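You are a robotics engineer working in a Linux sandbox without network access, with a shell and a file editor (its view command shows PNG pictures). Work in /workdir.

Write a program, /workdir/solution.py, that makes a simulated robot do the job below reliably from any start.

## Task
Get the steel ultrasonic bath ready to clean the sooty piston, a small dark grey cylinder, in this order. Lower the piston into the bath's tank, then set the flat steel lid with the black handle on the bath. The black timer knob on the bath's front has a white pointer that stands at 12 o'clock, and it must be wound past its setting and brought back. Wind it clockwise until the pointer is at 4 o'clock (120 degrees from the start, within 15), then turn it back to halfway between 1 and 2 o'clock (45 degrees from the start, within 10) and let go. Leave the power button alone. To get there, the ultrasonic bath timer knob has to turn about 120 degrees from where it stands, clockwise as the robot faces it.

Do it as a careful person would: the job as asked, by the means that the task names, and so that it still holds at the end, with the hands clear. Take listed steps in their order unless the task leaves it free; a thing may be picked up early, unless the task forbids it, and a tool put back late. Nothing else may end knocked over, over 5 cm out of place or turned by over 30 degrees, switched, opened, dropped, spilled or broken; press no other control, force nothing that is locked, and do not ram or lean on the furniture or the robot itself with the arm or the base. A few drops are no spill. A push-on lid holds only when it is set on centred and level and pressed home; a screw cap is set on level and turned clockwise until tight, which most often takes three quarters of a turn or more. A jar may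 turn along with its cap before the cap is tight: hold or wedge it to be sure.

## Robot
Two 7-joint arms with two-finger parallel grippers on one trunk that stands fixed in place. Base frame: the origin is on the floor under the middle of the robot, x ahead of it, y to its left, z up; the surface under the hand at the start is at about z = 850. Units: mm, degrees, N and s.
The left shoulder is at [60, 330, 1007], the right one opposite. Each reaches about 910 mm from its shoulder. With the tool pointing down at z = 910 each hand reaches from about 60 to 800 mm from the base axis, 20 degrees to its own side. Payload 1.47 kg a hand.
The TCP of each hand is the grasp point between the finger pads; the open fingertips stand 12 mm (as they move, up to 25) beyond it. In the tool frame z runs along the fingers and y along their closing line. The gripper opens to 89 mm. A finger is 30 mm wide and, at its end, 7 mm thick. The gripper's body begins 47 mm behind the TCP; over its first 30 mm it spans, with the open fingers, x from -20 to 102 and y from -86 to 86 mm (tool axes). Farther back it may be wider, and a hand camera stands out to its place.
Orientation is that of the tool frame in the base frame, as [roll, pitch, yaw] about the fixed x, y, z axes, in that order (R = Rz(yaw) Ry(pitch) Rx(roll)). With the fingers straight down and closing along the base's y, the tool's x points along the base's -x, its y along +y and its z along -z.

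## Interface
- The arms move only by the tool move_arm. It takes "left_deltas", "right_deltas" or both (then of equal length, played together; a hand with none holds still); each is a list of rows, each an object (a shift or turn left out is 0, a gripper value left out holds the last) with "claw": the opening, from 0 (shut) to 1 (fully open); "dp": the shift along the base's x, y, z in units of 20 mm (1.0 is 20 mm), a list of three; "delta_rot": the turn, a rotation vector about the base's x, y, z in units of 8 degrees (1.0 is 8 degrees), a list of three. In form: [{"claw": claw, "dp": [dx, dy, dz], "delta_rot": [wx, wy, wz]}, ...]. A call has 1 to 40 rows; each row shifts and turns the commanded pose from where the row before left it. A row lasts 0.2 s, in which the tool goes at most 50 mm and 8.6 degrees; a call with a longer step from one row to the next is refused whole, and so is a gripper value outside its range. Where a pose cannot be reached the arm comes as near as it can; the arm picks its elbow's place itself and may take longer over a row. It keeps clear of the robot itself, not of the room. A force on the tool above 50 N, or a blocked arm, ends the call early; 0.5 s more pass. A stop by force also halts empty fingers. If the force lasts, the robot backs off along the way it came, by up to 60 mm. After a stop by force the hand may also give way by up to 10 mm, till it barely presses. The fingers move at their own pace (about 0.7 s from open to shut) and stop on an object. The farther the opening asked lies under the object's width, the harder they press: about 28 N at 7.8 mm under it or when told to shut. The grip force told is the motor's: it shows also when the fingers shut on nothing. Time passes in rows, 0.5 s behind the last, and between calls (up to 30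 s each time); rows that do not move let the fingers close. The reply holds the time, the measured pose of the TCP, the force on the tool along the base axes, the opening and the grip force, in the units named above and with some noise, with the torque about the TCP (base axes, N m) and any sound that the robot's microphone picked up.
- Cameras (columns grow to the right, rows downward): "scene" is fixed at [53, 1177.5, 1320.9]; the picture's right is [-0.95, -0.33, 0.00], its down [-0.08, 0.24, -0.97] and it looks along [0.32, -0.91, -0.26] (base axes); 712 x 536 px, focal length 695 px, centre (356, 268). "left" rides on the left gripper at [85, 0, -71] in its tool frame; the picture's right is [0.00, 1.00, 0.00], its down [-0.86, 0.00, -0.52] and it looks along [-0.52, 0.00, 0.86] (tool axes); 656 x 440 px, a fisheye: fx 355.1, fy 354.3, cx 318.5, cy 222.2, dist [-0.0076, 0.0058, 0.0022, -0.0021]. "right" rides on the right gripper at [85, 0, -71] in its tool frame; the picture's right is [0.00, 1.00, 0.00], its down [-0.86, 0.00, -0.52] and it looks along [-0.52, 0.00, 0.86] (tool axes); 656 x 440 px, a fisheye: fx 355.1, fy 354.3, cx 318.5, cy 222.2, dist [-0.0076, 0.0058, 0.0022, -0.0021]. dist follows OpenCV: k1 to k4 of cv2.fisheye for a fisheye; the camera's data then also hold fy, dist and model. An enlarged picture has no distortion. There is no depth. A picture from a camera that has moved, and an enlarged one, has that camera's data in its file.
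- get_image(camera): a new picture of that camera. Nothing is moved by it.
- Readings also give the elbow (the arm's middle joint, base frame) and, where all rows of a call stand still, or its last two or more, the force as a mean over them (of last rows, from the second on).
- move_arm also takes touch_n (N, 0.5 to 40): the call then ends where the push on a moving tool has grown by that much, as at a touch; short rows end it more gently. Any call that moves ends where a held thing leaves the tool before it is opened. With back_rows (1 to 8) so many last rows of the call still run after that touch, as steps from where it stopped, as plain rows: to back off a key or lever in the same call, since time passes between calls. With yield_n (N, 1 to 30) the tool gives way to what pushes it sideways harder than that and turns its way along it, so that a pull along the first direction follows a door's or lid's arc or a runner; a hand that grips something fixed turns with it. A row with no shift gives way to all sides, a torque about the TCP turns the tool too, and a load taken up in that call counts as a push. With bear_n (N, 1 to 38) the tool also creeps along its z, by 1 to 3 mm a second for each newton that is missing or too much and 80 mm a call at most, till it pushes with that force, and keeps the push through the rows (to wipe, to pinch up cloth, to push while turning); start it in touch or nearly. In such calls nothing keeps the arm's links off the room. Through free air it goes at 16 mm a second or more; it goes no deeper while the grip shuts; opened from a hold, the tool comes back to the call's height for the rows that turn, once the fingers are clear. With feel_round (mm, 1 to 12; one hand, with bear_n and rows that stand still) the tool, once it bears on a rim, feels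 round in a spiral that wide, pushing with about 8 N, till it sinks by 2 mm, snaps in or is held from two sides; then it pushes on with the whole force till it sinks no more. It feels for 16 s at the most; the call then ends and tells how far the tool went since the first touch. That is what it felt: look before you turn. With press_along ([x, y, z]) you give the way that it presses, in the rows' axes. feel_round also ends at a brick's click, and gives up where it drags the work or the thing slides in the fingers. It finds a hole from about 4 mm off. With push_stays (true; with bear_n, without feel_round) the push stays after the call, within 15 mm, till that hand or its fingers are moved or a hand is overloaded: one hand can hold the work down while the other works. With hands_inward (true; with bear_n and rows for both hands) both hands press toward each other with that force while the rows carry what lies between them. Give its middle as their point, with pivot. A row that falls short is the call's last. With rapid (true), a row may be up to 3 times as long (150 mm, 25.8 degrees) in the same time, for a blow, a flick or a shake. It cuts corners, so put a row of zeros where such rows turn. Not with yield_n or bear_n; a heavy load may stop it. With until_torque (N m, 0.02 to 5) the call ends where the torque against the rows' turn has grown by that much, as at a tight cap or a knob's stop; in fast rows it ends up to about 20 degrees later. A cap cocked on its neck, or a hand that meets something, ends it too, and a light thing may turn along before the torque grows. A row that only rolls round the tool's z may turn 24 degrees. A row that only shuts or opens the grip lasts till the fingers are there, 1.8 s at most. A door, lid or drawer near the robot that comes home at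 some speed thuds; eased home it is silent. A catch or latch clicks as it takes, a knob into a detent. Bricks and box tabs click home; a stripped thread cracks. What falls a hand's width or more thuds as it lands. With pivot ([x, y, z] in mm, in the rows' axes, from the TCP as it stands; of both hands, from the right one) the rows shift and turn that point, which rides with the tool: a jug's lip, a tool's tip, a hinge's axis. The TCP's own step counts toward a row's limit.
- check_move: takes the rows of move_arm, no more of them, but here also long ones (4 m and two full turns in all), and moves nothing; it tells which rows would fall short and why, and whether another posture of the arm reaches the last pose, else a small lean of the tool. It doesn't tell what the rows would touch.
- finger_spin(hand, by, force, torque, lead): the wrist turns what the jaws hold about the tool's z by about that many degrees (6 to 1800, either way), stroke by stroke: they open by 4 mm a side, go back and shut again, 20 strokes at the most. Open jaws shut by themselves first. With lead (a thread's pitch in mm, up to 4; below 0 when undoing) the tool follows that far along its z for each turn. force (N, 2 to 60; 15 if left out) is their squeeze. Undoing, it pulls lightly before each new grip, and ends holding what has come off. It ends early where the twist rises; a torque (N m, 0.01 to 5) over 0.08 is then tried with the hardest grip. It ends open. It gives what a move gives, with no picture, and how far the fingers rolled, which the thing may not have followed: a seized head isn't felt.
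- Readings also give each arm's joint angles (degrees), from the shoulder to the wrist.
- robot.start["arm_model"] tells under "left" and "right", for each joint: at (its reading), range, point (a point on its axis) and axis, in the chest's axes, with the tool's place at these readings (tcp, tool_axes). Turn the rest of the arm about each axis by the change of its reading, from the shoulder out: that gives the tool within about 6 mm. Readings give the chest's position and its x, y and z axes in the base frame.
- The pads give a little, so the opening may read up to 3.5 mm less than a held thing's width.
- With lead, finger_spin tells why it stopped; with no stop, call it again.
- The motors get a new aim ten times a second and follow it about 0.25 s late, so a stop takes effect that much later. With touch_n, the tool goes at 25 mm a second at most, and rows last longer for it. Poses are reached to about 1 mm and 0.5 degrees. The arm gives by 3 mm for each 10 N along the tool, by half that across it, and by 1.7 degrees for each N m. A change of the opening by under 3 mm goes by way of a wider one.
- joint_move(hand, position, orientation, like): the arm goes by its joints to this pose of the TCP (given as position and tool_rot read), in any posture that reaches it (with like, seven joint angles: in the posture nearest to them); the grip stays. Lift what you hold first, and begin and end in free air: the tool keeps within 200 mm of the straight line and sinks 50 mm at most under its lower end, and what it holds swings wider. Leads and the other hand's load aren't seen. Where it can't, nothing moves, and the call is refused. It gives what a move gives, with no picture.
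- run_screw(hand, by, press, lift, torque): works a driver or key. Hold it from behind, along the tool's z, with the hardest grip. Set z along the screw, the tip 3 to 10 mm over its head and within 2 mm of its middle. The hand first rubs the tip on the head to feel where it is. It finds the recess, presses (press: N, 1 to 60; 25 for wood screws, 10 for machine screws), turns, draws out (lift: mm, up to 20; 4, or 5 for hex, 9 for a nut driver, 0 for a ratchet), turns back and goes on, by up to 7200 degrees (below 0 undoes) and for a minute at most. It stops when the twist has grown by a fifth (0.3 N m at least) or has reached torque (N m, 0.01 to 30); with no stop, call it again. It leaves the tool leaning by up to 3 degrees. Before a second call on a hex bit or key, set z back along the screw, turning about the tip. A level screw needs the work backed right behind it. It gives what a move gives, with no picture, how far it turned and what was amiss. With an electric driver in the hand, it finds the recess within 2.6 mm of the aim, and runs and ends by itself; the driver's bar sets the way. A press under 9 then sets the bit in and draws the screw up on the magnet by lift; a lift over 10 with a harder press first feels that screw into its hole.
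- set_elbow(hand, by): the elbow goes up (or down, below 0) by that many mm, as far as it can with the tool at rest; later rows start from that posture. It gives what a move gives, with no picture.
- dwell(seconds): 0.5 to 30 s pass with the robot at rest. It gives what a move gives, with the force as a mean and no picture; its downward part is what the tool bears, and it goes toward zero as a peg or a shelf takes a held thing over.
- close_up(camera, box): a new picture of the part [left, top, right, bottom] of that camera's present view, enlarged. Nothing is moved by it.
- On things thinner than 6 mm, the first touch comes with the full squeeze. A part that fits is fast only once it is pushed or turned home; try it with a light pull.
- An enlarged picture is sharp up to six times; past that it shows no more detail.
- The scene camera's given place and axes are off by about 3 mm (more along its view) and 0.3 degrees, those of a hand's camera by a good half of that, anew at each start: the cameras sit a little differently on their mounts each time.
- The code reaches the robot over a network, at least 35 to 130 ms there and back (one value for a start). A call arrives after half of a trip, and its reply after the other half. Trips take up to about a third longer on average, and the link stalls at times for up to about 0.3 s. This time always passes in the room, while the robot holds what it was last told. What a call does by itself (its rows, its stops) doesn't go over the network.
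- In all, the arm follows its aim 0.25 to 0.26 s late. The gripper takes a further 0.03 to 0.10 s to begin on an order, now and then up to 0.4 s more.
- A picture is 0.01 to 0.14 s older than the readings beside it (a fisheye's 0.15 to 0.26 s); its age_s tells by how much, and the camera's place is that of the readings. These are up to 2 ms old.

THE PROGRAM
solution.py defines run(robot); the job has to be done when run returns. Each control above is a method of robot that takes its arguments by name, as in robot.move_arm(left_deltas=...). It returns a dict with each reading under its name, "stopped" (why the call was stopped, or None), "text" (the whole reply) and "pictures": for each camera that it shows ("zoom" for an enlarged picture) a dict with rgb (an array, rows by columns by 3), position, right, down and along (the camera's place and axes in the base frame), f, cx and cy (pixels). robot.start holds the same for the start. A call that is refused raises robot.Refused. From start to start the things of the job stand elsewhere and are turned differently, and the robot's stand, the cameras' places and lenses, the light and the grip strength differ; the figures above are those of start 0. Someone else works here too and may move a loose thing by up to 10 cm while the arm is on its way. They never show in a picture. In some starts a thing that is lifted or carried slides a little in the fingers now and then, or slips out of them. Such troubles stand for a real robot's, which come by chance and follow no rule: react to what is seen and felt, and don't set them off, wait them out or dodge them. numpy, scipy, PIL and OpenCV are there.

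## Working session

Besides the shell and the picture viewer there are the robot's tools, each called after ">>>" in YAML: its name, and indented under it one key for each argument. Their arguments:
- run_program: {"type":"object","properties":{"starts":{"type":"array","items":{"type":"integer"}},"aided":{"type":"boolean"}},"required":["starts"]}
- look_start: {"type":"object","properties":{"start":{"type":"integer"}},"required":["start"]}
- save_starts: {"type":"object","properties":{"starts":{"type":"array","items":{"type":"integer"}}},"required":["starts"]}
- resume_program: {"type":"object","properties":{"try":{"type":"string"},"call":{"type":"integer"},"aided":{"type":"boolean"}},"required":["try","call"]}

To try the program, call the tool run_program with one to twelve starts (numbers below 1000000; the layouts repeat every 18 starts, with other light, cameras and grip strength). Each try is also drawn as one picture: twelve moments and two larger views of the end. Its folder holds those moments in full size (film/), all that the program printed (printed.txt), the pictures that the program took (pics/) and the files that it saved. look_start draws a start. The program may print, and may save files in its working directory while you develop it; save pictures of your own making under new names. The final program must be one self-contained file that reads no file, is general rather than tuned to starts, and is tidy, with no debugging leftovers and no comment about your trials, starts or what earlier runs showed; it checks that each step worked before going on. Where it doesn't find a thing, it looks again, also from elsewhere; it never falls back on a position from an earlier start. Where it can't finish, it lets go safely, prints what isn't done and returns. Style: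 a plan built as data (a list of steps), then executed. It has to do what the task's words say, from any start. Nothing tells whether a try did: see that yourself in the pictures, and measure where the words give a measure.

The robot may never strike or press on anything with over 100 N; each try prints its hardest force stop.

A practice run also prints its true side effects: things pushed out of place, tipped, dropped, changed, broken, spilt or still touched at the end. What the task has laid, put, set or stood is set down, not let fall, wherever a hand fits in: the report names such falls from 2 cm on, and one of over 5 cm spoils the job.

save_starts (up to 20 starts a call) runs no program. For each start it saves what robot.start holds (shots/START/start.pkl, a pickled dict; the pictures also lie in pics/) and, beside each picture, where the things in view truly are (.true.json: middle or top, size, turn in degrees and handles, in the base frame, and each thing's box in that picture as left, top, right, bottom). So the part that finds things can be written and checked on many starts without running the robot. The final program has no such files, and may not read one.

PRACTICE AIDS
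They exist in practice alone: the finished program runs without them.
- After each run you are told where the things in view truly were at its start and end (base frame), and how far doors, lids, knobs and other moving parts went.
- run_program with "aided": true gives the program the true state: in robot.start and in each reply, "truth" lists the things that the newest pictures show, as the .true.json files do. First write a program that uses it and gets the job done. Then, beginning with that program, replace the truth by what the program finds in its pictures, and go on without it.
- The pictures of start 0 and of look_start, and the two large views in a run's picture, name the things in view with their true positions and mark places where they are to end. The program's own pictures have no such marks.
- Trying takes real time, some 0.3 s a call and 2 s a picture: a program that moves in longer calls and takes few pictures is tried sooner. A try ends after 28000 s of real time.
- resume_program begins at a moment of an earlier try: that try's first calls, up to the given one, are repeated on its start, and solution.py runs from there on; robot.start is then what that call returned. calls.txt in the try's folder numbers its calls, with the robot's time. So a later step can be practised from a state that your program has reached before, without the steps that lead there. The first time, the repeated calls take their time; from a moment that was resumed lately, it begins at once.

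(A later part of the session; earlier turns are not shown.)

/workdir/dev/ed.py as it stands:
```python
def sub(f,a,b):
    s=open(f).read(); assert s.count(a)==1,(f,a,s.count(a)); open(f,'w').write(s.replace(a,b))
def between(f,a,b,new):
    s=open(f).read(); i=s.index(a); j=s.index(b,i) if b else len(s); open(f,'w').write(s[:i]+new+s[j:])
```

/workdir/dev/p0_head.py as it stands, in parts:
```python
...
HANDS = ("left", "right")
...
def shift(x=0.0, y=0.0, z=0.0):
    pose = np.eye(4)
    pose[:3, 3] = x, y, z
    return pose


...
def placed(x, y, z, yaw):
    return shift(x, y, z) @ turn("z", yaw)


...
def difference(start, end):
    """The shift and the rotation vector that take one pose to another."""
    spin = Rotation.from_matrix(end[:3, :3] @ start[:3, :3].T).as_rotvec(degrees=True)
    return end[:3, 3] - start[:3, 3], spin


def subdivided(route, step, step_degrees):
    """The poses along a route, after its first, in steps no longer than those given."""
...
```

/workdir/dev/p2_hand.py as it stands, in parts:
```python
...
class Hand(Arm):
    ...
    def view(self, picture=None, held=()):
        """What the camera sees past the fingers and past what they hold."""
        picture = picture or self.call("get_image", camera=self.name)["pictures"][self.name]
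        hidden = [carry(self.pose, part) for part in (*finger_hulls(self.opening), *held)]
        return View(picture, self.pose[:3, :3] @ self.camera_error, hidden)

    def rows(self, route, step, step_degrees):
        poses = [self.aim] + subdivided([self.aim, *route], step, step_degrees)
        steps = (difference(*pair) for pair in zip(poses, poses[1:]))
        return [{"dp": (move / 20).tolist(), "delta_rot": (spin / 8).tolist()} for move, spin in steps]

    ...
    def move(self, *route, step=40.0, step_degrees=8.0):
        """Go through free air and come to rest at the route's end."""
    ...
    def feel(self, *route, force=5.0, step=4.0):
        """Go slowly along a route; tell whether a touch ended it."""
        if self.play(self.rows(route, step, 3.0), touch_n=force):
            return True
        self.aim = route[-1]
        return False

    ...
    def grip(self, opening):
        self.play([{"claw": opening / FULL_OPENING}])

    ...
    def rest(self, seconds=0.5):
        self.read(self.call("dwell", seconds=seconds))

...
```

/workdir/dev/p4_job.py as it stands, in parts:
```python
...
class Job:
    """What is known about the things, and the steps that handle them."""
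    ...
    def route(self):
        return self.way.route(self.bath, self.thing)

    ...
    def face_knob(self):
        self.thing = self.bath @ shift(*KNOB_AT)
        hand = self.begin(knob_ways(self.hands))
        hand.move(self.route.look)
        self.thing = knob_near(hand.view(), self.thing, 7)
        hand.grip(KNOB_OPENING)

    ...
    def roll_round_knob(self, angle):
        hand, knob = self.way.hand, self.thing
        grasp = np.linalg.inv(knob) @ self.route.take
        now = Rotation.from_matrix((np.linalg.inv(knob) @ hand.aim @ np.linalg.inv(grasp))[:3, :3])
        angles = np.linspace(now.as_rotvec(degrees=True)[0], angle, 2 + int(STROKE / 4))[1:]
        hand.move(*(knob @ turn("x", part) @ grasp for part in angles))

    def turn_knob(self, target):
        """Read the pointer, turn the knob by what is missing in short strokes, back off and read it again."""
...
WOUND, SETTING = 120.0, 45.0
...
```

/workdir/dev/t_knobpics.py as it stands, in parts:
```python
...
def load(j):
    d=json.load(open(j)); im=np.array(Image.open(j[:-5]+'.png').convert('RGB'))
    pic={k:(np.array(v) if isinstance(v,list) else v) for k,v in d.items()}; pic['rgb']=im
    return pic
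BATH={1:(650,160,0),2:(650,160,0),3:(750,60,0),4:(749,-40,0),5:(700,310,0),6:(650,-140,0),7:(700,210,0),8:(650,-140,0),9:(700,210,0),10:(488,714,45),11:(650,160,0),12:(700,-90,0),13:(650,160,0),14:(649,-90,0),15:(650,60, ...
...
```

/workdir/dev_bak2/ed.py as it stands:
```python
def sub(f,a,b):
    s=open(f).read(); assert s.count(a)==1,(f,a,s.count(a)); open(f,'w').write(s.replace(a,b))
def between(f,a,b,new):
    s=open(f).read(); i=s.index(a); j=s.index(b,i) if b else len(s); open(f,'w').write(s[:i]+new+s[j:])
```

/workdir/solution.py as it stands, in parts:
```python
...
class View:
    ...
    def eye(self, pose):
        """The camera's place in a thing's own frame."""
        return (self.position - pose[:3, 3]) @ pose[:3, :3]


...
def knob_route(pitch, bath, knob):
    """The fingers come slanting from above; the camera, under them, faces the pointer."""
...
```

View /tmp/k.png

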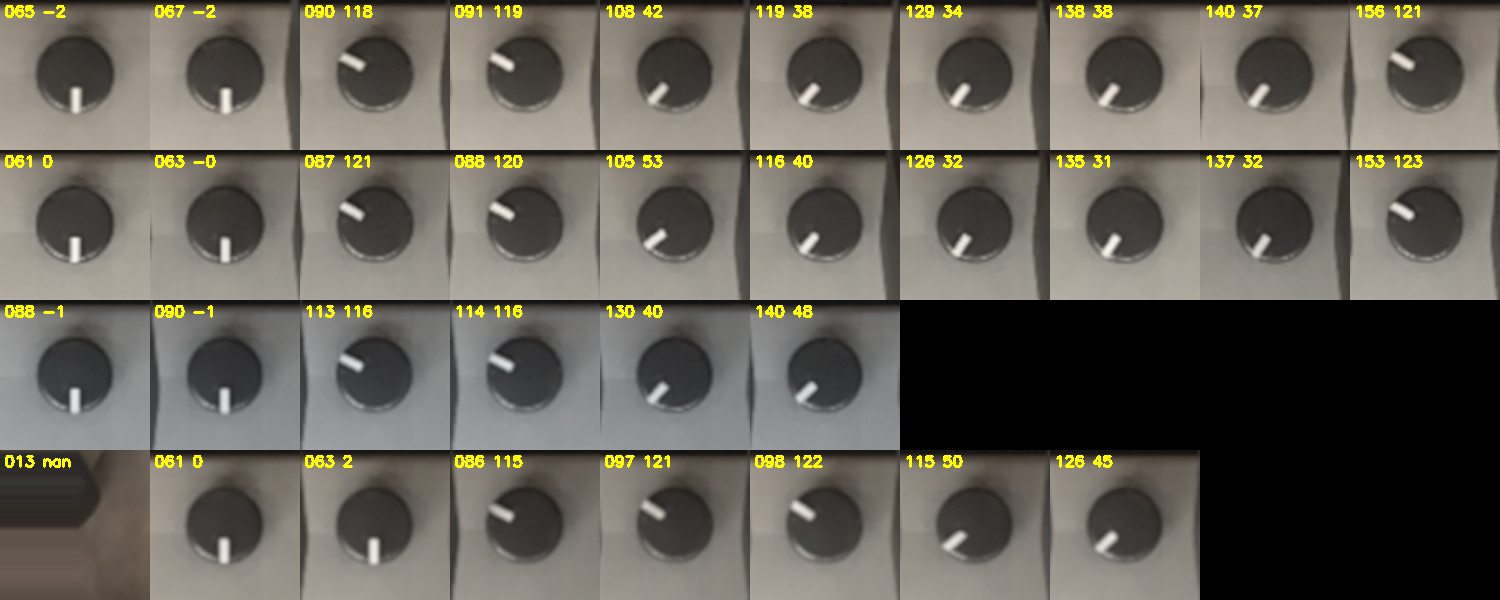

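```bash
cd /workdir; cat dev/dev_tail.py; cat dev/mk.sh; sed -n 44,125p runs/018_start54011/calls.txt | awk '{printf "%s:%s:%s  ", $1,$2,$4} END {print ""}'
```

```text
# ================= DEV
import pickle, time
np.set_printoptions(precision=1, suppress=True, linewidth=200)
_S = dict(n=0, step='', truth={}, log=[], job=None)
def _log(*a): _S['log'].append(' '.join(map(str, a)))
_call = Hand.call
def call(self, control, **kw):
    r = _call(self, control, **kw)
    if control == 'get_image':
        _S['truth'] = {t['name']: t for t in r.get('truth') or []}
    elif control == 'check_move':
        _log('    check', r['text'][:150])
    else:
        n = self.name; rows = kw.get(n + '_deltas', [])
        _log('  %6.1f' % r['time'], n[0], control[:5], len(rows), kw.get('touch_n', ''), np.array(r[n + '_position']), 'F', np.array(r[n + '_contact_force']), 'w', r[n + '_grip_width'], 'q', np.array(r[n + '_joint angles']).round().astype(int), r['stopped'] or '', r.get('heard') or '')
        _S['t'] = r['time']
    return r
Hand.call = call
_view = Hand.view
def view(self, picture=None, held=()):
    pic = picture or self.call('get_image', camera=self.name)['pictures'][self.name]
    v = _view(self, pic, held); j = _S['job']
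    pickle.dump(dict(pic=pic, pose=self.pose, opening=self.opening, err=self.camera_error, held=held, truth=_S['truth'], step=_S['step'], hand=self.name, bath=j and j.bath, thing=j and j.thing), open('v%02d.pkl' % _S['n'], 'wb'))
    _log('  view', _S['n']); _S['n'] += 1
    return v
Hand.view = view
_judge = judge
def judge(o, p, v):
    f = _judge(o, p, v)
    if _S['step'][:4] not in ('find', 'to t') and not _S.get('seek') and f.match > (.45 if 'see the pis' in _S['step'] or 'lid' in _S['step'] else -9):
        _log('    fit', getattr(o, '__name__', 'in hand_outline')[:-8], p[:3, 3], 'yaw %.1f tilt %.1f m %.2f s %.2f' % (heading(p[:, 0]), np.degrees(np.arccos(min(p[2, 2], 1))), f.match, f.seen))
    return f
_sp = seek_piston
def seek_piston(*a, **k):
    _S['seek'] = 1; r = _sp(*a, **k); _S['seek'] = 0
    _log('    seek', r and (r.pose[:3, 3], r.stance.outline.__name__[:-8], round(r.match, 2))); return r
_pa = pointer_angle
def pointer_angle(v, k):
    a = _pa(v, k); _log('    pointer %.1f' % a, _S['truth'].get('ultrasonic bath timer knob', {}).get('now')); _S.setdefault('ang', []).append(round(a)); return a
_begin = Job.begin
def begin(self, ways):
    h = _begin(self, ways); _log('    way', h.name, self.way.kind, 'clear %.1f cost %.2f' % (self.way.clearance, self.way.cost)); return h
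Job.begin = begin
_carry_on = Job.carry_on
def carry_on(self, *r, **k):
    _carry_on(self, *r, **k); h = self.way.hand
    if AIDED[0]:
        h.view(); t = _S['truth'].get('bath lid' if self.way.kind[0] == 'lid' else 'sooty piston')
        if t: _log('    held', (np.array(t['centre']) - h.pose[:3, 3]) @ h.pose[:3, :3], 'yaw', t['yaw'], 'tilt', t['tilt'])
Job.carry_on = carry_on
AIDED = [False]
def _wrap(st):
    def act(job):
        _S['step'] = st.name; _S['job'] = job; _log('#', st.name); t = time.process_time()
        try: st.action(job)
        except Trouble as e: _log('!!', e); raise
        _log('    ok cpu %.1f' % (time.process_time() - t), 'bath', job.bath[:2, 3], '%.1f' % heading(job.bath[:, 0]), 'thing', None if job.thing is None else job.thing[:3, 3], 'lying' if job.stance is LYING else '')
    return st._replace(action=act)
PLAN = [_wrap(s) for s in PLAN]
_run = run
def run(robot):
    AIDED[0] = 'truth' in robot.start
    if not all(c in robot.start.get('pictures', {}) for c in HANDS) or 'arm_model' not in robot.start:
        print('resumed', sorted(robot.start))
        pics = {c: robot.get_image(camera=c) for c in HANDS}
        st = dict(robot.start); st.update(pics['right']); st['pictures'] = {c: pics[c]['pictures'][c] for c in HANDS}
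        robot.start = st
    try: _run(robot)
    finally:
        open('log.txt', 'w').write('\n'.join(_S['log'])); print('t', _S.get('t'), _S.get('ang'))
#!/bin/bash
cd /workdir/dev
cat p0_head.py p1_core.py p1_things.py p2_hand.py p3_plan.py p4_job.py $1 > /workdir/solution.py
python -m py_compile /workdir/solution.py && python -m pyflakes /workdir/solution.py 2>/dev/null; wc -l /workdir/solution.py
44:100.8:get_image  45:108.7:joint_move  46:108.7:check_move  47:111.1:move_arm  48:111.2:get_image  49:112.5:move_arm  50:112.6:get_image  51:115.7:move_arm  52:119.1:move_arm  53:120.3:move_arm  54:121.4:dwell  55:124.8:move_arm  56:126.2:move_arm  57:129.7:move_arm  58:130.7:move_arm  59:131.7:dwell  60:135.2:move_arm  61:136.2:move_arm  62:139.6:move_arm  63:140.6:move_arm  64:141.7:dwell  65:145.1:move_arm  66:146.1:move_arm  67:149.5:move_arm  68:151.5:move_arm  69:151.6:get_image  70:151.8:get_image  71:154.9:move_arm  72:158.3:move_arm  73:159.3:move_arm  74:160.4:dwell  75:163.8:move_arm  76:165.2:move_arm  77:168.6:move_arm  78:169.8:move_arm  79:170.9:dwell  80:174.3:move_arm  81:175.7:move_arm  82:179.2:move_arm  83:181.2:move_arm  84:181.2:get_image  85:184.4:move_arm  86:187.8:move_arm  87:188.8:move_arm  88:189.9:dwell  89:193.3:move_arm  90:194.3:move_arm  91:197.7:move_arm  92:199.7:move_arm  93:199.8:get_image  94:202.9:move_arm  95:206.4:move_arm  96:207.4:move_arm  97:208.5:dwell  98:211.9:move_arm  99:213.3:move_arm  100:216.7:move_arm  101:218.7:move_arm  102:218.8:get_image  103:219.9:dwell  104:220.9:move_arm  105:224.3:move_arm  106:225.5:move_arm  107:226.8:joint_move  108:226.9:check_move  109:229.3:move_arm  110:229.4:get_image  111:230.7:move_arm  112:230.8:get_image  113:233.9:move_arm  114:237.3:move_arm  115:238.3:move_arm  116:239.4:dwell  117:242.8:move_arm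  118:243.8:move_arm  119:247.2:move_arm  120:248.2:move_arm  121:249.2:dwell  122:252.7:move_arm  123:254.1:move_arm  124:257.5:move_arm  125:259.5:move_arm  
```

```bash
cd /workdir/dev; cat > dev_knob.py <<'EOF'

# ================= DEV knob
np.set_printoptions(precision=1, suppress=True, linewidth=200)
_L = []; _J = [None]
def _true(hand):
    r = hand.robot.get_image(camera=hand.name)
    return {t['name']: t for t in r.get('truth') or []}.get('ultrasonic bath timer knob', {}).get('now')
def _wrapm(name):
    f = getattr(Hand, name)
    def g(self, *a, **k):
        out = f(self, *a, **k); j = _J[0]
        if j and j.way and j.way.hand is self and j.thing is not None:
            mv, sp = difference(self.aim, self.pose); K = j.thing[:3, :3]
            roll = Rotation.from_matrix((np.linalg.inv(j.thing) @ self.pose @ np.linalg.inv(np.linalg.inv(j.thing) @ j.route.take))[:3, :3]).as_rotvec(degrees=True)[0]
            _L.append(' '.join(map(str, (name[:4], 'roll %5.1f' % roll, 'err', mv @ K, sp @ K, 'F', self.force @ K, 'w', self.opening, 'true', _true(self)))))
        return out
    setattr(Hand, name, g)
for _n in ('move', 'feel', 'grip', 'rest'): _wrapm(_n)
_pa = pointer_angle
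def pointer_angle(v, k):
    a = _pa(v, k); _L.append('    pointer %.1f knob %s' % (a, k[:3, 3])); return a
def run(robot):
    pics = {c: robot.get_image(camera=c) for c in HANDS}
    st = dict(robot.start); st.update(pics['right']); st['pictures'] = {c: pics[c]['pictures'][c] for c in HANDS}
    robot.start = st
    job = _J[0] = Job(robot)
    job.bath = placed(*BATH0)
    try:
        job.face_knob(); _L.append(str((job.way.hand.name, job.way.kind)))
        job.turn_knob(WOUND); job.turn_knob(SETTING)
        for t in (52, 45, 38): job.turn_knob(t)
    except Trouble as e: print(e)
    finally: open('log.txt', 'w').write('\n'.join(_L))
BATH0 = (649.5, 160, 1030, 0)
EOF
./mk.sh dev_knob.py
```

```text
1335 /workdir/solution.py
```

>>> resume_program:
  try: "018_start54011"
  call: 44
  aided: true

```text
start 54011: the program ran to its end; ended at 264 s after 148 calls; force stops 0; side effects: none; picture: runs/019_start54011/film.png
truly, at the start (base frame, mm): sooty piston middle [260.0, -69.0, 873.0], turned -81.0 degrees; bath lid middle [375.0, 405.0, 866.0], turned 108.0 degrees; ultrasonic bath middle [650.0, 160.0, 940.0], turned -90.0 degrees; ultrasonic bath timer knob middle [553.0, 126.0, 882.0], turned to 0.0 degrees (shut 0.0, open 270.0); degreaser bottle trigger middle [640.0, 9.0, 1030.0], turned to -0.0 degrees (shut 0.0, open 20.0); new spark plug middle [510.0, -30.0, 894.0], turned -90.0 degrees; brass jet block middle [350.0, -180.0, 858.0], turned -90.0 degrees; new air filter middle [500.0, -200.0, 877.0], turned -86.0 degrees; spark plug stand middle [510.0, -30.0, 861.0], turned -90.0 degrees; degreaser bottle middle [650.0, -20.0, 962.0], turned -70.0 degrees; measuring jug middle [650.0, -220.0, 922.0], turned -70.0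 degrees
truly, at the end (base frame, mm): bath lid middle [650.0, 157.0, 1046.0], turned 90.0 degrees; ultrasonic bath middle [649.0, 160.0, 940.0], turned -90.0 degrees; ultrasonic bath timer knob middle [553.0, 126.0, 882.0], turned to 36.6 degrees (shut 0.0, open 270.0); ultrasonic bath power button middle [559.0, 65.0, 876.0], slid to -0.0 (shut 0.0, open 2.0); new spark plug middle [510.0, -30.0, 894.0], turned -90.0 degrees; spark plug stand middle [510.0, -30.0, 861.0], turned -90.0 degrees; degreaser bottle middle [650.0, -20.0, 962.0], turned -70.0 degrees; degreaser bottle trigger middle [640.0, 9.0, 1030.0], turned to -0.0 degrees (shut 0.0, open 20.0); spindle nut middle [648.0, 316.0, 859.0], turned 170.0 degrees; new air filter middle [500.0, -200.0, 877.0], turned -86.0 degrees; wheel spindle middle [644.0, 410.0, 859.0], turned -88.0 degrees; brass jet block middle [350.0, -180.0, 858.0], turned -90.0 degrees; spare sprocket middle [350.0, -650.0, 852.0], turned -90.0 degrees; sponge middle [350.0, -500.0, 866.0]; measuring jug middle [650.0, -220.0, 922.0], turned -70.0 degrees; ultrasonic bath cord middle [854.0, 26.0, 886.0]
truly, parts that move: ultrasonic bath timer knob turns from 0 (shut) to 270 (open) degrees: 0 at the start, 0 to 120.6 on the way, 36.6 at the end; degreaser bottle trigger turns from 0 (shut) to 20 (open) degrees: -0 at the start, -0 to -0 on the way, -0 at the end; bottom third small-parts cabinet drawer slides from 0 (shut) to 125 (open) mm: 0 at the start, 0 to 0 on the way, 0 at the end; bottom second small-parts cabinet drawer slides from 0 (shut) to 125 (open) mm: 0 at the start, 0 to 0 on the way, 0 at the end; bottom right small-parts cabinet drawer slides from 0 (shut) to 125 (open) mm: 0 at the start, 0 to 0 on the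 way, 0 at the end; vice jaw slides from 0 (shut) to 80 (open) mm: 0 at the start, 0 to 0 on the way, 0 at the end; vice screw bar turns from 0 (shut) to 200 (open) degrees: 0 at the start, 0 to 0 on the way, 0 at the end; bench grinder switch turns from -7 (shut) to 7 (open) degrees: -7 at the start, -7 to -7 on the way, -7 at the end
```

```bash
cd /workdir; cat runs/019_start54011/log.txt | cut -c1-130
```

```text
move roll   0.1 err [-3.2 -0.9  2.1] [ 0.1 -0.2  0.1] F [ 0.4 -1.1 -0.1] w 88.3 true 0.0
grip roll   0.1 err [-3.1 -0.9  2.2] [ 0.1 -0.2  0.2] F [0.3 0.2 0.6] w 32.3 true 0.0
('left', ('knob', 45))
    pointer -1.3 knob [561.5 126.6 880.2]
feel roll   0.1 err [-1.1 -0.2 -0.2] [ 0.1 -0.2  0.1] F [ 0.2  0.  -0.5] w 32.3 true 0.0
move roll -19.9 err [-0.2  0.4  0.5] [0.3 0.3 0.3] F [-0.5  0.  -0.7] w 32.3 true 0.0
grip roll -19.9 err [-0.  -0.9  1.1] [0.3 0.2 0.1] F [-3.2 -0.9  3.6] w 23.0 true -0.0
rest roll -20.0 err [-0.  -0.9  1.1] [0.2 0.  0. ] F [-2.8 -2.3  3.8] w 22.8 true 0.0
move roll  20.5 err [-0.1 -0.7  1.4] [ 0.3 -0.   0. ] F [-0.6 -3.   0.2] w 22.8 true 40.4
grip roll  20.5 err [0.2 0.3 1. ] [ 0.3 -0.   0. ] F [-0.1  1.1  1. ] w 31.8 true 40.6
move roll -20.0 err [ 0.3 -0.7  0. ] [0.2 0.  0.2] F [ 0.9 -1.   0.5] w 31.8 true 40.6
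grip roll -20.1 err [ 0.3 -1.6  0.5] [0.2 0.  0.2] F [ 0.8 -2.   0.2] w 23.1 true 40.1
rest roll -20.1 err [ 0.3 -1.6  0.5] [0.2 0.  0.2] F [ 0.8 -2.6  1.7] w 23.1 true 40.1
move roll  20.4 err [ 0.2 -0.6  0.5] [ 0.2 -0.   0.2] F [-3.9 -1.6 -0.7] w 23.1 true 80.5
grip roll  20.4 err [ 1.3 -0.2  0.4] [ 0.2 -0.   0.2] F [ 1.2 -0.7  0.5] w 31.3 true 80.5
move roll -20.1 err [-0.9 -0.8  0.9] [0.2 0.  0.2] F [ 0.  -0.1  0.3] w 31.3 true 80.5
grip roll -20.1 err [-0.8 -1.1  1.3] [ 0.1 -0.1  0.1] F [-0.1 -0.7  1.4] w 22.6 true 80.1
rest roll -20.1 err [-0.8 -1.   1.3] [ 0.1 -0.1  0.1] F [-0.1 -2.1  0. ] w 22.6 true 80.0
move roll  20.4 err [-0.8 -0.9  1.3] [ 0.2 -0.2  0.1] F [-4.3 -1.5  4.2] w 22.6 true 120.6
grip roll  20.4 err [-0.8 -0.7  1.3] [ 0.2 -0.2  0.1] F [-0.5  0.   0.9] w 31.7 true 120.6
move roll   0.3 err [-0.3 -1.2  0.8] [ 0.3 -0.1 -0. ] F [ 0.7 -0.3  0.1] w 31.7 true 120.6
move roll   0.4 err [ 0.1  0.3 -0.4] [ 0.4 -0.1  0.1] F [-0.6 -0.5 -0.3] w 31.7 true 120.6
    pointer 122.4 knob [561.5 126.6 880.2]
    pointer 122.5 knob [561.5 126.6 880.2]
feel roll   0.4 err [ 0.8 -0.6  1. ] [ 0.4 -0.  -0. ] F [-0.3 -0.6 -0.1] w 31.7 true 120.6
move roll  19.5 err [1.4 0.1 1.3] [ 0.1  0.1 -0.1] F [0.  0.2 0.8] w 31.7 true 120.6
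grip roll  19.5 err [ 1.3 -0.4  1.2] [ 0.1  0.  -0.1] F [ 0.  -1.3  0.8] w 22.7 true 119.5
rest roll  19.5 err [ 1.3 -0.4  1.2] [ 0.1  0.  -0.1] F [ 0.4 -3.5  0.1] w 22.7 true 119.5
move roll -18.9 err [ 1.2 -0.8  1.3] [ 0.5 -0.1  0. ] F [ 0.7 -2.   2.9] w 22.7 true 81.1
grip roll -18.9 err [0.4 0.1 0.1] [ 0.5 -0.1 -0.1] F [-0.3 -0.3  0.2] w 31.6 true 90.5
move roll  19.7 err [ 1.2 -1.1  0.3] [ 0.3  0.  -0. ] F [ 0.1 -0.3  0.3] w 31.6 true 90.5
grip roll  19.7 err [ 1.  -0.2  0.3] [ 0.3  0.1 -0. ] F [-0.9  1.7 -0.3] w 23.5 true 89.5
rest roll  19.7 err [ 1.  -0.2  0.3] [ 0.3  0.1 -0. ] F [-1.   2.9 -0.4] w 23.5 true 89.5
move roll -19.0 err [ 0.8 -1.3  0.2] [ 0.4 -0.1  0. ] F [2.6 0.6 1.4] w 23.5 true 50.9
grip roll -19.1 err [-0.1 -1.9  0.4] [ 0.3 -0.2  0.1] F [ 0.2  0.4 -0.2] w 32.0 true 50.9
move roll   0.4 err [ 0.8 -1.5  0.6] [0.4 0.2 0.1] F [-0.4  0.3  0.3] w 32.0 true 50.9
move roll   0.4 err [ 0.4 -0.8  1.9] [0.4 0.2 0.1] F [ 0.9 -0.8 -1.2] w 32.0 true 50.9
    pointer 49.3 knob [561.5 126.6 880.2]
feel roll   0.4 err [ 1.4 -1.6 -0.2] [0.4 0.2 0.1] F [ 0.4 -0.5 -0.2] w 32.0 true 50.9
move roll   2.6 err [ 3.  -0.6  0.1] [ 0.4 -0.1  0.1] F [ 0.3 -0.3  1.2] w 32.0 true 50.9
grip roll   2.6 err [ 2.8 -0.8  1.1] [ 0.4 -0.1  0.1] F [-0.7 -0.1  1.5] w 23.2 true 50.4
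rest roll   2.6 err [ 2.8 -0.8  1.1] [ 0.4 -0.1  0.1] F [-0.2 -1.6  2.3] w 23.2 true 50.4
move roll  -1.6 err [ 2.9 -1.   1.3] [ 0.6 -0.1  0. ] F [ 6.7 -1.9  1.5] w 23.2 true 46.3
grip roll  -1.5 err [ 2.8 -0.9  1.1] [ 0.6 -0.2  0. ] F [-0.4  0.4  0. ] w 31.9 true 46.3
move roll   0.5 err [0.5 0.  0.9] [ 0.5 -0.   0.1] F [0.1 0.  0.6] w 31.9 true 46.3
move roll   0.5 err [0.6 0.9 0.3] [ 0.5 -0.   0.1] F [ 0.2 -0.5 -0.5] w 31.9 true 46.3
    pointer 47.0 knob [561.5 126.6 880.2]
    pointer 47.0 knob [561.5 126.6 880.2]
feel roll   0.5 err [ 1.8  0.3 -0.3] [ 0.5 -0.   0.1] F [ 0.1  0.1 -0.7] w 31.9 true 46.3
move roll  -2.3 err [2.1 0.3 0.4] [0.2 0.1 0.1] F [ 0.  -0.5 -0.1] w 31.9 true 46.3
grip roll  -2.3 err [ 1.9 -0.8  0.8] [0.2 0.1 0. ] F [ 0.8 -2.2 -0.3] w 23.0 true 45.6
rest roll  -2.3 err [ 1.9 -0.8  0.8] [ 0.2  0.1 -0. ] F [-0.9 -2.  -0.3] w 23.0 true 45.6
move roll   2.7 err [ 2.  -0.5  0.7] [ 0.2  0.  -0. ] F [ 0.6 -3.5  0.2] w 23.0 true 50.7
grip roll   2.7 err [1.6 0.5 0.7] [ 0.2  0.  -0. ] F [ 0.4  0.1 -0.1] w 32.1 true 50.8
move roll   0.6 err [ 2.4 -0.6  0.2] [ 0.6 -0.2  0. ] F [ 0.1 -0.2  0.8] w 32.1 true 50.8
move roll   0.6 err [1.9 0.4 0.1] [ 0.6 -0.2  0. ] F [ 0.1 -1.   0.5] w 32.1 true 50.8
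    pointer 49.6 knob [561.5 126.6 880.2]
    pointer 49.6 knob [561.5 126.6 880.2]
feel roll   0.6 err [ 2.4 -0.3  0.1] [ 0.6 -0.2  0. ] F [ 0.2  0.  -0.6] w 32.1 true 50.8
move roll   2.7 err [ 2.7 -0.6 -0. ] [ 0.4  0.  -0. ] F [-0.8  0.   0.4] w 32.1 true 50.8
grip roll   2.7 err [ 2.7 -0.5 -0. ] [ 0.4  0.  -0. ] F [ 0.  -0.7 -0.2] w 23.5 true 50.7
rest roll   2.7 err [ 2.7 -0.5 -0. ] [ 0.4  0.  -0. ] F [-0.3  0.2  0. ] w 23.5 true 50.7
move roll  -1.7 err [ 2.6 -0.8 -0.1] [ 0.6 -0.1 -0.1] F [ 1.3 -1.5 -0.5] w 23.5 true 46.4
grip roll  -1.7 err [ 2.4  0.3 -0. ] [ 0.6 -0.1  0. ] F [0.8 0.3 0.2] w 32.2 true 46.4
move roll   0.4 err [2.7 0.5 0.9] [ 0.4  0.1 -0. ] F [-0.2 -0.5 -0.2] w 32.2 true 46.4
move roll   0.4 err [ 1.6  0.9 -0.1] [ 0.4  0.1 -0. ] F [ 0.5 -0.6 -0.5] w 32.2 true 46.4
    pointer 47.6 knob [561.5 126.6 880.2]
    pointer 46.7 knob [561.5 126.6 880.2]
feel roll   0.4 err [ 3.7  0.7 -0.2] [ 0.4  0.1 -0. ] F [-0.8  0.6  1.3] w 32.2 true 46.4
move roll   4.5 err [ 3.1  0.6 -0. ] [ 0.1  0.1 -0.1] F [-0.1 -0.5 -0.2] w 32.2 true 46.4
grip roll   4.5 err [ 3.1 -0.5 -0. ] [ 0.1  0.1 -0.2] F [ 0.  -2.2  0.2] w 23.4 true 45.2
rest roll   4.5 err [ 3.1 -0.5 -0. ] [ 0.1  0.1 -0.2] F [-0.5 -2.4 -0.7] w 23.4 true 45.2
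move roll  -3.8 err [ 3.1 -0.7  0.1] [ 0.5  0.4 -0.1] F [ 1.3 -0.6 -3.6] w 23.4 true 36.7
grip roll  -4.2 err [ 2.9 -0.6  1.1] [ 0.2 -0.3 -0.2] F [ 0.3  0.6 -0.1] w 31.7 true 36.6
move roll   0.1 err [ 3.2 -1.8 -0.2] [0.1 0.2 0.2] F [ 0.4 -0.3 -0.5] w 31.7 true 36.6
move roll   0.1 err [ 4.3 -0.8  1.1] [0.1 0.2 0.2] F [ 0.5 -0.4 -0.8] w 31.7 true 36.6
    pointer 35.9 knob [561.5 126.6 880.2]
```

```bash
cd /workdir/dev; python - <<'EOF'
from ed import *
sub('p2_hand.py','''        poses = [self.aim] + subdivided([self.aim, *route], step, step_degrees)
''','''        poses = [self.pose] + subdivided([self.pose, *route], step, step_degrees)
''')
EOF
sed -i 's/for t in (52, 45, 38): job.turn_knob(t)/for t in (120, 45, 55, 45, 35, 45): job.turn_knob(t)/' dev_knob.py; ./mk.sh dev_knob.py
cat > t_klog.py <<'EOF'
import re,sys,numpy as np
for r in sys.argv[1:]:
    L=[l for l in open(f'/workdir/runs/{r}/log.txt') if ' roll ' in l]
    rows=[]
    for l in L:
        v=[np.array(x.split(),float) for x in re.findall(r'\[([^\]]*)\]',l)]
        t=l.split('true')[1].strip()
        rows.append((l[:4],float(l.split()[2]),v[0],v[1],v[2],float(l.split(' w ')[1].split()[0]),float(t) if t!='None' else np.nan))
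    E=np.array([x[2] for x in rows[2:]])
    print(r,'err rms',E.std(0).round(2),'mean',E.mean(0).round(2),'max',np.abs(E).max(0))
    F=np.array([x[4] for x in rows if x[0]=='move' and x[5]<26]); print(' stroke force rms',np.sqrt((F**2).mean(0)).round(1))
    print(' jumps close',[round(b[6]-a[6],1) for a,b in zip(rows,rows[1:]) if b[0]=='grip' and b[5]<26])
    print(' jumps open ',[round(b[6]-a[6],1) for a,b in zip(rows,rows[1:]) if b[0]=='grip' and b[5]>26])
    print(' jumps free ',[round(b[6]-a[6],1) for a,b in zip(rows,rows[1:]) if b[0]!='grip' and b[5]>26 and abs(b[6]-a[6])>0.3])
EOF
```

```text
1335 /workdir/solution.py
```

>>> resume_program:
  try: "018_start54011"
  call: 44
  aided: true

```text
start 54011: the program ran to its end; ended at 325 s after 205 calls; force stops 0; side effects: none; picture: runs/020_start54011/film.png
truly, at the start (base frame, mm): sooty piston middle [260.0, -69.0, 873.0], turned -81.0 degrees; bath lid middle [375.0, 405.0, 866.0], turned 108.0 degrees; ultrasonic bath middle [650.0, 160.0, 940.0], turned -90.0 degrees; ultrasonic bath timer knob middle [553.0, 126.0, 882.0], turned to 0.0 degrees (shut 0.0, open 270.0); degreaser bottle trigger middle [640.0, 9.0, 1030.0], turned to -0.0 degrees (shut 0.0, open 20.0); new spark plug middle [510.0, -30.0, 894.0], turned -90.0 degrees; brass jet block middle [350.0, -180.0, 858.0], turned -90.0 degrees; new air filter middle [500.0, -200.0, 877.0], turned -86.0 degrees; spark plug stand middle [510.0, -30.0, 861.0], turned -90.0 degrees; degreaser bottle middle [650.0, -20.0, 962.0], turned -70.0 degrees; measuring jug middle [650.0, -220.0, 922.0], turned -70.0 degrees
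truly, at the end (base frame, mm): bath lid middle [650.0, 157.0, 1046.0], turned 90.0 degrees; ultrasonic bath middle [649.0, 160.0, 940.0], turned -90.0 degrees; ultrasonic bath timer knob middle [553.0, 126.0, 882.0], turned to 45.6 degrees (shut 0.0, open 270.0); ultrasonic bath power button middle [559.0, 65.0, 876.0], slid to -0.0 (shut 0.0, open 2.0); new spark plug middle [510.0, -30.0, 894.0], turned -90.0 degrees; spark plug stand middle [510.0, -30.0, 861.0], turned -90.0 degrees; degreaser bottle middle [650.0, -20.0, 962.0], turned -70.0 degrees; degreaser bottle trigger middle [640.0, 9.0, 1030.0], turned to -0.0 degrees (shut 0.0, open 20.0); spindle nut middle [648.0, 316.0, 859.0], turned 170.0 degrees; new air filter middle [500.0, -200.0, 877.0], turned -86.0 degrees; wheel spindle middle [644.0, 410.0, 859.0], turned -88.0 degrees; brass jet block middle [350.0, -180.0, 858.0], turned -90.0 degrees; spare sprocket middle [350.0, -650.0, 852.0], turned -90.0 degrees; sponge middle [350.0, -500.0, 866.0]; measuring jug middle [650.0, -220.0, 922.0], turned -70.0 degrees; ultrasonic bath cord middle [854.0, 26.0, 886.0]
truly, parts that move: ultrasonic bath timer knob turns from 0 (shut) to 270 (open) degrees: 0 at the start, 0 to 118.8 on the way, 45.6 at the end; degreaser bottle trigger turns from 0 (shut) to 20 (open) degrees: -0 at the start, -0 to -0 on the way, -0 at the end; ultrasonic bath power button slides from 0 (shut) to 2 (open) mm: -0 at the start, -0 to -0 on the way, -0 at the end; bottom third small-parts cabinet drawer slides from 0 (shut) to 125 (open) mm: 0 at the start, 0 to 0 on the way, 0 at the end; bottom right small-parts cabinet drawer slides from 0 (shut) to 125 (open) mm: 0 at the start, 0 to 0 on the way, 0 at the end;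 bottom second small-parts cabinet drawer slides from 0 (shut) to 125 (open) mm: 0 at the start, 0 to 0 on the way, 0 at the end; kitchen scale tare button slides from 0 (shut) to 2 (open) mm: -0 at the start, -0 to -0 on the way, -0 at the end
```

```bash
cd /workdir; python dev/t_klog.py 019_start54011 020_start54011; grep pointer runs/020_start54011/log.txt | awk '{printf "%s ",$2}'
```

```text
019_start54011 err rms [1.34 0.66 0.55] mean [ 1.38 -0.5   0.56] max [4.3 1.9 1.9]
 stroke force rms [3.2 2.  2.2]
 jumps close [-0.0, -0.5, -0.4, -1.1, -1.0, -0.5, -0.7, -0.1, -1.2]
 jumps open  [0.0, 0.2, 0.0, 0.0, 9.4, 0.0, 0.0, 0.1, 0.0, -0.1]
 jumps free  []
020_start54011 err rms [1.31 0.81 1.02] mean [-0.08 -0.14 -0.04] max [4.  2.5 2.8]
 stroke force rms [6.  2.4 3.9]
 jumps close [-0.0, -0.2, 0.0, -1.2, 0.0, -0.5, -0.1, -0.8, -0.7, -0.3, -1.7, -0.9, -1.0]
 jumps open  [0.0, 0.0, -0.1, 0.0, -0.1, 0.0, 0.1, 0.0, 0.0, -0.1, 0.0, 0.9, 0.0, 0.8]
 jumps free  []
-0.1 120.1 119.0 44.0 44.0 118.5 118.5 44.0 44.0 51.8 52.3 46.8 46.2 31.6 31.7 47.5 
```

```bash
cd /workdir; cut -c1-112 runs/020_start54011/log.txt | grep -v -e '^rest' | sed -n 1,46p
```

```text
move roll  -0.1 err [-2.2 -1.   2.9] [-0.1 -0.   0. ] F [-0.2  0.1 -0.3] w 88.4 true 0.0
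grip roll  -0.1 err [-2.1 -1.1  3.1] [-0.1 -0.   0. ] F [-0.9 -0.5  0.9] w 32.4 true 0.0
('left', ('knob', 45))
    pointer -0.1 knob [561.5 126.2 881.3]
feel roll  -0.1 err [ 0.8  1.9 -2.8] [-0.1 -0.   0. ] F [-0.4 -0.6  0.5] w 32.4 true 0.0
move roll -19.6 err [ 0.8 -0.4  0.3] [ 0.4 -0.2  0. ] F [-0.1 -0.4 -0.3] w 32.4 true 0.0
grip roll -19.7 err [ 1.  -0.5  0.6] [0.3 0.2 0. ] F [ 0.7 -0.7  0.1] w 23.3 true -0.0
move roll  19.9 err [ 0.9 -0.4  0.9] [-0.2 -0.1 -0. ] F [ 2.9 -2.4 -0.2] w 23.3 true 39.4
grip roll  19.9 err [0.7 0.6 0.7] [-0.1 -0.1  0.1] F [-0.3  0.3 -0.2] w 31.5 true 39.4
move roll -19.9 err [-0.4 -0.8 -1.1] [ 0.1  0.1 -0.1] F [0.1 0.8 0.5] w 31.5 true 39.4
grip roll -20.0 err [-0.4 -1.  -0.9] [ 0.   0.  -0.2] F [-0.4 -0.9  1.4] w 22.8 true 39.2
move roll  20.1 err [-0.5  0.3 -1. ] [ 0.1  0.2 -0.1] F [-2.8 -2.5 -4.8] w 22.8 true 79.2
grip roll  20.1 err [-0.4  0.3 -0.9] [ 0.   0.2 -0. ] F [ 0.  -0.6 -0.5] w 31.4 true 79.1
move roll -20.0 err [-0.7 -0.3  1.5] [ 0.  -0.5  0.2] F [-0.2  0.6 -0.4] w 31.4 true 79.1
grip roll -20.0 err [-0.7 -0.3  1.4] [ 0.  -0.5  0.2] F [0.4 0.5 0.2] w 22.9 true 79.1
move roll  19.7 err [-0.6 -0.5  1.5] [-0.3  0.   0.3] F [-6.5  1.2  7.1] w 22.9 true 118.8
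grip roll  19.7 err [-0.6 -0.5  1.5] [-0.3  0.   0.3] F [-0.2  0.7 -0.2] w 32.4 true 118.8
move roll   0.4 err [ 1.4  0.1 -1.4] [ 0.4 -0.  -0. ] F [-0.3 -0.2 -0.1] w 32.4 true 118.8
move roll  -0.4 err [ 0.4  1.8 -1.2] [-0.4  0.2 -0.2] F [ 0.1  0.  -0.6] w 32.4 true 118.8
    pointer 120.1 knob [561.5 126.2 881.3]
    pointer 119.0 knob [561.5 126.2 881.3]
feel roll  -0.1 err [-0.9 -1.6  1.4] [-0.1 -0.2 -0.1] F [-0.5  0.8 -0.2] w 32.4 true 118.8
move roll  18.7 err [ 0.8  0.7 -0.3] [0.2 0.  0.1] F [-0.1  0.4  0.4] w 32.4 true 118.8
grip roll  18.6 err [ 0.6  0.  -0.3] [ 0.1 -0.   0. ] F [ 0.7 -1.8  0.4] w 22.7 true 117.6
move roll -18.5 err [ 1.2 -0.5  0. ] [-0.   0.1 -0.1] F [ 4.7 -2.9  0.6] w 22.7 true 80.5
grip roll -18.6 err [ 1.2 -0.4 -0.1] [-0.1  0.1 -0.2] F [ 0.1  0.3 -0.2] w 31.1 true 80.4
move roll  18.8 err [-1.1 -0.2 -0.3] [ 0.3 -0.1  0.1] F [ 0.5 -0.3  0.2] w 31.1 true 80.4
grip roll  18.8 err [-1.1 -0.2 -0.3] [ 0.3 -0.1  0.1] F [-0.4 -0.4 -0.2] w 22.7 true 80.4
move roll -18.7 err [-0.9 -0.7 -0.1] [-0.2  0.1 -0.1] F [-0.1  0.5  0. ] w 22.7 true 42.7
grip roll -18.7 err [-0.9 -0.7  0. ] [-0.2  0.1 -0.1] F [ 0.   0.5 -0.7] w 31.9 true 42.7
move roll   0.0 err [ 0.8  0.4 -0.5] [ 0.  -0.1 -0. ] F [-1.1  1.4 -0.9] w 31.9 true 42.7
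move roll   0.0 err [-1.3  0.3  1.8] [ 0.  -0.1 -0. ] F [-0.6 -0.2  0.2] w 31.9 true 42.7
    pointer 44.0 knob [561.5 126.2 881.3]
    pointer 44.0 knob [561.5 126.2 881.3]
feel roll   0.0 err [ 1.6 -0.7 -1.8] [ 0.  -0.1 -0. ] F [ 0.2 -0.6  0.5] w 31.9 true 42.7
move roll -18.8 err [1.3 0.3 1.1] [0.2 0.1 0.2] F [0.4 0.1 0. ] w 31.9 true 42.7
grip roll -18.9 err [ 1.4 -0.3  1.4] [ 0.1 -0.   0.2] F [ 0.2 -2.1  1.7] w 22.8 true 42.2
move roll  18.9 err [ 1.3 -0.5  1.3] [-0.1 -0.1 -0.1] F [ 8.3 -3.6  0.8] w 22.8 true 79.8
grip roll  18.9 err [ 1.2 -0.3  1.3] [-0.1 -0.1 -0.1] F [-0.5 -1.1  0.4] w 31.7 true 79.9
move roll -19.0 err [-4.   1.2 -1.6] [ 0.   0.5 -0.2] F [ 0.   0.1 -0.4] w 31.7 true 79.9
grip roll -19.1 err [-4.  -0.8 -0.6] [-0.1  0.4 -0.4] F [ 0.2 -2.3  0.7] w 22.2 true 79.8
move roll  19.3 err [-3.9  0.1 -0.7] [ 0.3 -0.  -0.1] F [-16.3  -1.5   6.5] w 22.2 true 118.2
grip roll  19.2 err [-3.9  0.2 -0.7] [ 0.2 -0.1 -0. ] F [0.4 0.3 0.8] w 32.6 true 118.2
move roll  -0.1 err [ 3.9  1.4 -2.4] [-0.1  0.2  0.3] F [-5.1 -0.1 -1. ] w 32.6 true 118.2
move roll  -0.1 err [0.9 0.5 2.2] [-0.1  0.1  0.4] F [ 0.2  0.2 -0.5] w 31.9 true 118.2
    pointer 118.5 knob [561.5 126.2 881.3]
```

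```bash
cd /workdir/dev; python - <<'EOF'
from ed import *
sub('p2_hand.py','''        poses = [self.pose] + subdivided([self.pose, *route], step, step_degrees)
''','''        poses = [self.aim] + subdivided([self.aim, *route], step, step_degrees)
''')
EOF
cat > dev_drift.py <<'EOF'

# ================= DEV drift
np.set_printoptions(precision=1, suppress=True, linewidth=200)
def run(robot):
    pics = {c: robot.get_image(camera=c) for c in HANDS}
    st = dict(robot.start); st.update(pics['right']); st['pictures'] = {c: pics[c]['pictures'][c] for c in HANDS}
    robot.start = st
    job = Job(robot)
    job.bath = placed(649.5, 160, 1030, 0)
    job.face_knob(); hand = job.way.hand
    job.thing = job.thing @ shift(-50)
    def err(): return difference(hand.aim, hand.pose)[0]
    def probe(tag):
        es = []
        for d in ((-6, 0, 0), (0, 6, 0), (0, 0, 6)):
            hand.move(shift(*d) @ job.route.take, step=3); hand.move(job.route.take, step=1); es.append(err())
        print(tag, np.mean(es, 0), np.std(es, 0))
    hand.move(job.route.take); probe('start')
    for k in range(2):
        for i in range(4): job.roll_round_knob(20); job.roll_round_knob(-20)
        job.roll_round_knob(0); probe('rolls')
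        for i in range(4): hand.grip(0); hand.rest(); hand.grip(32)
        probe('grips')
        for i in range(4): hand.move(job.route.look, step=10); hand.feel(job.route.take)
        probe('feels')
        for i in range(4): hand.move(job.route.look, step=10); hand.view(); hand.move(job.route.take)
        probe('moves')
EOF
./mk.sh dev_drift.py
```

```text
1328 /workdir/solution.py
```

>>> resume_program:
  try: "018_start54011"
  call: 44

```text
start 54011: the program ran to its end; ended at 367 s after 146 calls; force stops 0; side effects: none; picture: runs/021_start54011/film.png
truly, at the start (base frame, mm): sooty piston middle [260.0, -69.0, 873.0], turned -81.0 degrees; bath lid middle [375.0, 405.0, 866.0], turned 108.0 degrees; ultrasonic bath middle [650.0, 160.0, 940.0], turned -90.0 degrees; ultrasonic bath timer knob middle [553.0, 126.0, 882.0], turned to 0.0 degrees (shut 0.0, open 270.0); degreaser bottle trigger middle [640.0, 9.0, 1030.0], turned to -0.0 degrees (shut 0.0, open 20.0); new spark plug middle [510.0, -30.0, 894.0], turned -90.0 degrees; brass jet block middle [350.0, -180.0, 858.0], turned -90.0 degrees; new air filter middle [500.0, -200.0, 877.0], turned -86.0 degrees; spark plug stand middle [510.0, -30.0, 861.0], turned -90.0 degrees; degreaser bottle middle [650.0, -20.0, 962.0], turned -70.0 degrees; measuring jug middle [650.0, -220.0, 922.0], turned -70.0 degrees
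truly, at the end (base frame, mm): bath lid middle [650.0, 157.0, 1046.0], turned 90.0 degrees; ultrasonic bath middle [650.0, 160.0, 940.0], turned -90.0 degrees; ultrasonic bath timer knob middle [553.0, 126.0, 882.0], turned to 0.0 degrees (shut 0.0, open 270.0); ultrasonic bath power button middle [559.0, 65.0, 876.0], slid to -0.0 (shut 0.0, open 2.0); new spark plug middle [510.0, -30.0, 894.0], turned -90.0 degrees; spark plug stand middle [510.0, -30.0, 861.0], turned -90.0 degrees; degreaser bottle middle [650.0, -20.0, 962.0], turned -70.0 degrees; degreaser bottle trigger middle [640.0, 9.0, 1030.0], turned to -0.0 degrees (shut 0.0, open 20.0); spindle nut middle [648.0, 316.0, 859.0], turned 170.0 degrees; new air filter middle [500.0, -200.0, 877.0], turned -86.0 degrees; wheel spindle middle [644.0, 410.0, 859.0], turned -88.0 degrees; brass jet block middle [350.0, -180.0, 858.0], turned -90.0 degrees; spare sprocket middle [350.0, -650.0, 852.0], turned -90.0 degrees; sponge middle [350.0, -500.0, 866.0]; measuring jug middle [650.0, -220.0, 922.0], turned -70.0 degrees; ultrasonic bath cord middle [854.0, 26.0, 886.0]
truly, parts that move: ultrasonic bath timer knob turns from 0 (shut) to 270 (open) degrees: 0 at the start, 0 to 0 on the way, 0 at the end; degreaser bottle trigger turns from 0 (shut) to 20 (open) degrees: -0 at the start, -0 to -0 on the way, -0 at the end; ultrasonic bath power button slides from 0 (shut) to 2 (open) mm: -0 at the start, -0 to -0 on the way, -0 at the end; bottom third small-parts cabinet drawer slides from 0 (shut) to 125 (open) mm: 0 at the start, 0 to 0 on the way, 0 at the end; bottom right small-parts cabinet drawer slides from 0 (shut) to 125 (open) mm: 0 at the start, 0 to 0 on the way, 0 at the end; bottom second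 small-parts cabinet drawer slides from 0 (shut) to 125 (open) mm: 0 at the start, 0 to 0 on the way, 0 at the end; kitchen scale tare button slides from 0 (shut) to 2 (open) mm: -0 at the start, -0 to -0 on the way, -0 at the end
start [-0.4 -0.1  0.5] [0.6 0.3 0.4]
rolls [0.7 0.4 0.3] [0.5 0.2 0.3]
grips [ 0.1  0.  -0.3] [0.2 0.4 0.2]
feels [2.4 0.5 0. ] [0.  0.6 0.2]
moves [ 2.6 -0.5  0.5] [0.6 0.1 0.6]
rolls [2.6 0.2 0.3] [0.2 0.2 0.1]
grips [ 2.9 -0.1  0.4] [0.2 0.5 0.2]
feels [4.9 0.2 0.8] [0.9 0.3 0.4]
moves [5.  0.3 0.9] [0.2 0.5 0.4]
```

```bash
cd /workdir; cat > dev/t_kpose.py <<'EOF'
import glob, json, sys, numpy as np
sys.path.insert(0,'/workdir'); sys.path.insert(0,'/workdir/dev')
import solution as S
from t_knobpics import BATH, load
np.set_printoptions(precision=1, suppress=True, linewidth=200)
cam=np.eye(4); cam[:3,:3]=np.array([[0,1,0],[-.857,0,-.515],[-.515,0,.857]]).T; cam[:3,3]=85,0,-71
for r in sys.argv[1:]:
    lay=int(r.split('start')[1])%18
    x,y,a=BATH.get(lay,(0,0,0)); knob=S.placed(x-0.5,y,1030,a)@S.shift(*S.KNOB_AT)
    out=[]
    for j in sorted(glob.glob(f'/workdir/runs/{r}/pics/*.json')):
        if j.endswith('true.json'): continue
        d=json.load(open(j))
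        if np.linalg.norm(np.array(d['position'])-knob[:3,3])>200 or d['position'][2]>960: continue
        P=np.eye(4); P[:3,:3]=np.array([d['right'],d['down'],d['along']]).T; P[:3,3]=d['position']
        T=np.linalg.inv(knob)@P@np.linalg.inv(cam)
        mv,sp=S.difference(S.knob_route(45,None,np.eye(4)).look,T)
        out.append((j.split('/')[-1][:3],mv,sp))
    print(r)
    last=None
    for n,mv,sp in out:
        if last is None or np.abs(mv-last).max()>0.3: print('  ',n,mv,sp)
        last=mv
EOF
python dev/t_kpose.py 018_start54006 018_start54011 018_start54004 018_start54003 018_start54001 018_start54002 017_start18027 017_start18030
```

```text
018_start54006
   065 [ 4.  -4.  -3.4] [ 0.  -0.1 -0.2]
   090 [ 1.4 -2.1 -1.2] [-0.  -0.3 -0.1]
   108 [ 0.8 -2.8 -1.8] [-0.2 -0.3 -0.4]
   119 [ 0.2 -3.5 -0.8] [-0.2 -0.2 -0.1]
   129 [ 0.1 -4.8 -0.9] [-0.2  0.  -0.2]
   138 [ 3.8 -1.1 -0.2] [-0.1 -0.2 -0.2]
   140 [ 3.7 -1.2  0.1] [-0.1 -0.2 -0.2]
   156 [ 3.  -0.9 -0.6] [-0.1 -0.3 -0.1]
   173 [ 0.5 -0.3 -0.6] [-0.  -0.  -0.2]
018_start54011
   061 [ 4.7 -1.1 -1.1] [-0.1  0.4  0.1]
   087 [ 1.3  0.1 -1.4] [ 0.1  0.2 -0.1]
   105 [ 1.5 -2.7  0.6] [-0.   0.1 -0.1]
   116 [-1.  -4.3 -1.3] [-0.2  0.2  0.1]
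   126 [-0.3 -3.4 -0.6] [-0.2  0.   0.2]
   135 [ 2.3 -2.2 -2. ] [ 0.1 -0.2 -0.2]
   153 [ 1.1 -0.8 -1.9] [ 0.3 -0.4 -0.1]
   170 [-0.7 -1.6 -2.1] [-0.  -0.2 -0.4]
   180 [ 0.3 -0.1 -3. ] [ 0.4 -0.1 -0.1]
018_start54004
   088 [-1.3  2.2 -1.4] [ 0.  -0.3 -0.1]
   090 [-1.3  2.2 -1.1] [ 0.  -0.3 -0.1]
   113 [-1.5  2.  -1.7] [ 0.2 -0.2 -0.2]
   130 [-1.4  0.6 -1.1] [ 0.1 -0.3 -0.4]
   140 [-2.8  1.1 -0.8] [ 0.2 -0.2 -0.3]
018_start54003
   061 [ 0.5  1.5 -1.9] [ 0.1 -0.2 -0.3]
   086 [ 0.2  1.9 -3. ] [ 0.  -0.2 -0.4]
   097 [-1.2 -0.9 -1.8] [-0.1 -0.1 -0.4]
   115 [-1.1 -0.8 -2.2] [ 0.1 -0.2 -0.5]
   126 [-2.7 -0.4 -3. ] [ 0.2  0.1 -0.4]
018_start54001
   062 [-0.2 -1.7 -1.4] [-0.  -0.1 -0. ]
   087 [ 2.5 -0.1 -3.5] [-0.1 -0.1 -0.4]
   105 [ 3.  -2.7 -0.7] [ 0.  -0.1 -0.4]
   116 [ 1.   0.1 -2.4] [ 0.2 -0.3 -0.2]
018_start54002
   061 [-1.  -0.2  0.3] [-0.   0.  -0.1]
   087 [ 0.9  0.  -1.8] [-0.2 -0.  -0. ]
   105 [ 0.4 -0.4 -3.2] [ 0.   0.1 -0.3]
   116 [-0.  -0.8 -1.5] [ 0.2  0.3 -0.2]
017_start18027
   061 [-100.2  132.7   -9. ] [-57.7   4.2 123.4]
   084 [-0.9  0.5 -0.1] [ 0.  -0.1 -0.1]
   086 [-0.5  0.9 -0.3] [ 0.  -0.1 -0.1]
   109 [-1.4 -1.5 -0.9] [-0.2 -0.5 -0.2]
   127 [-1.5 -1.4 -0. ] [ 0.2 -0.2 -0.2]
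   138 [-2.  -2.4 -0.3] [ 0.  -0.3 -0.2]
   148 [-3.5 -4.7  0.1] [ 0.3 -0.2 -0.3]
017_start18030
   082 [ 0.1 -4.3 -0.6] [ 0.1 -0.3 -0.1]
   107 [ 0.6 -1.2 -1.7] [ 0.1 -0.1 -0. ]
   125 [-0.  -1.5 -1.8] [-0.  -0.1 -0.1]
```

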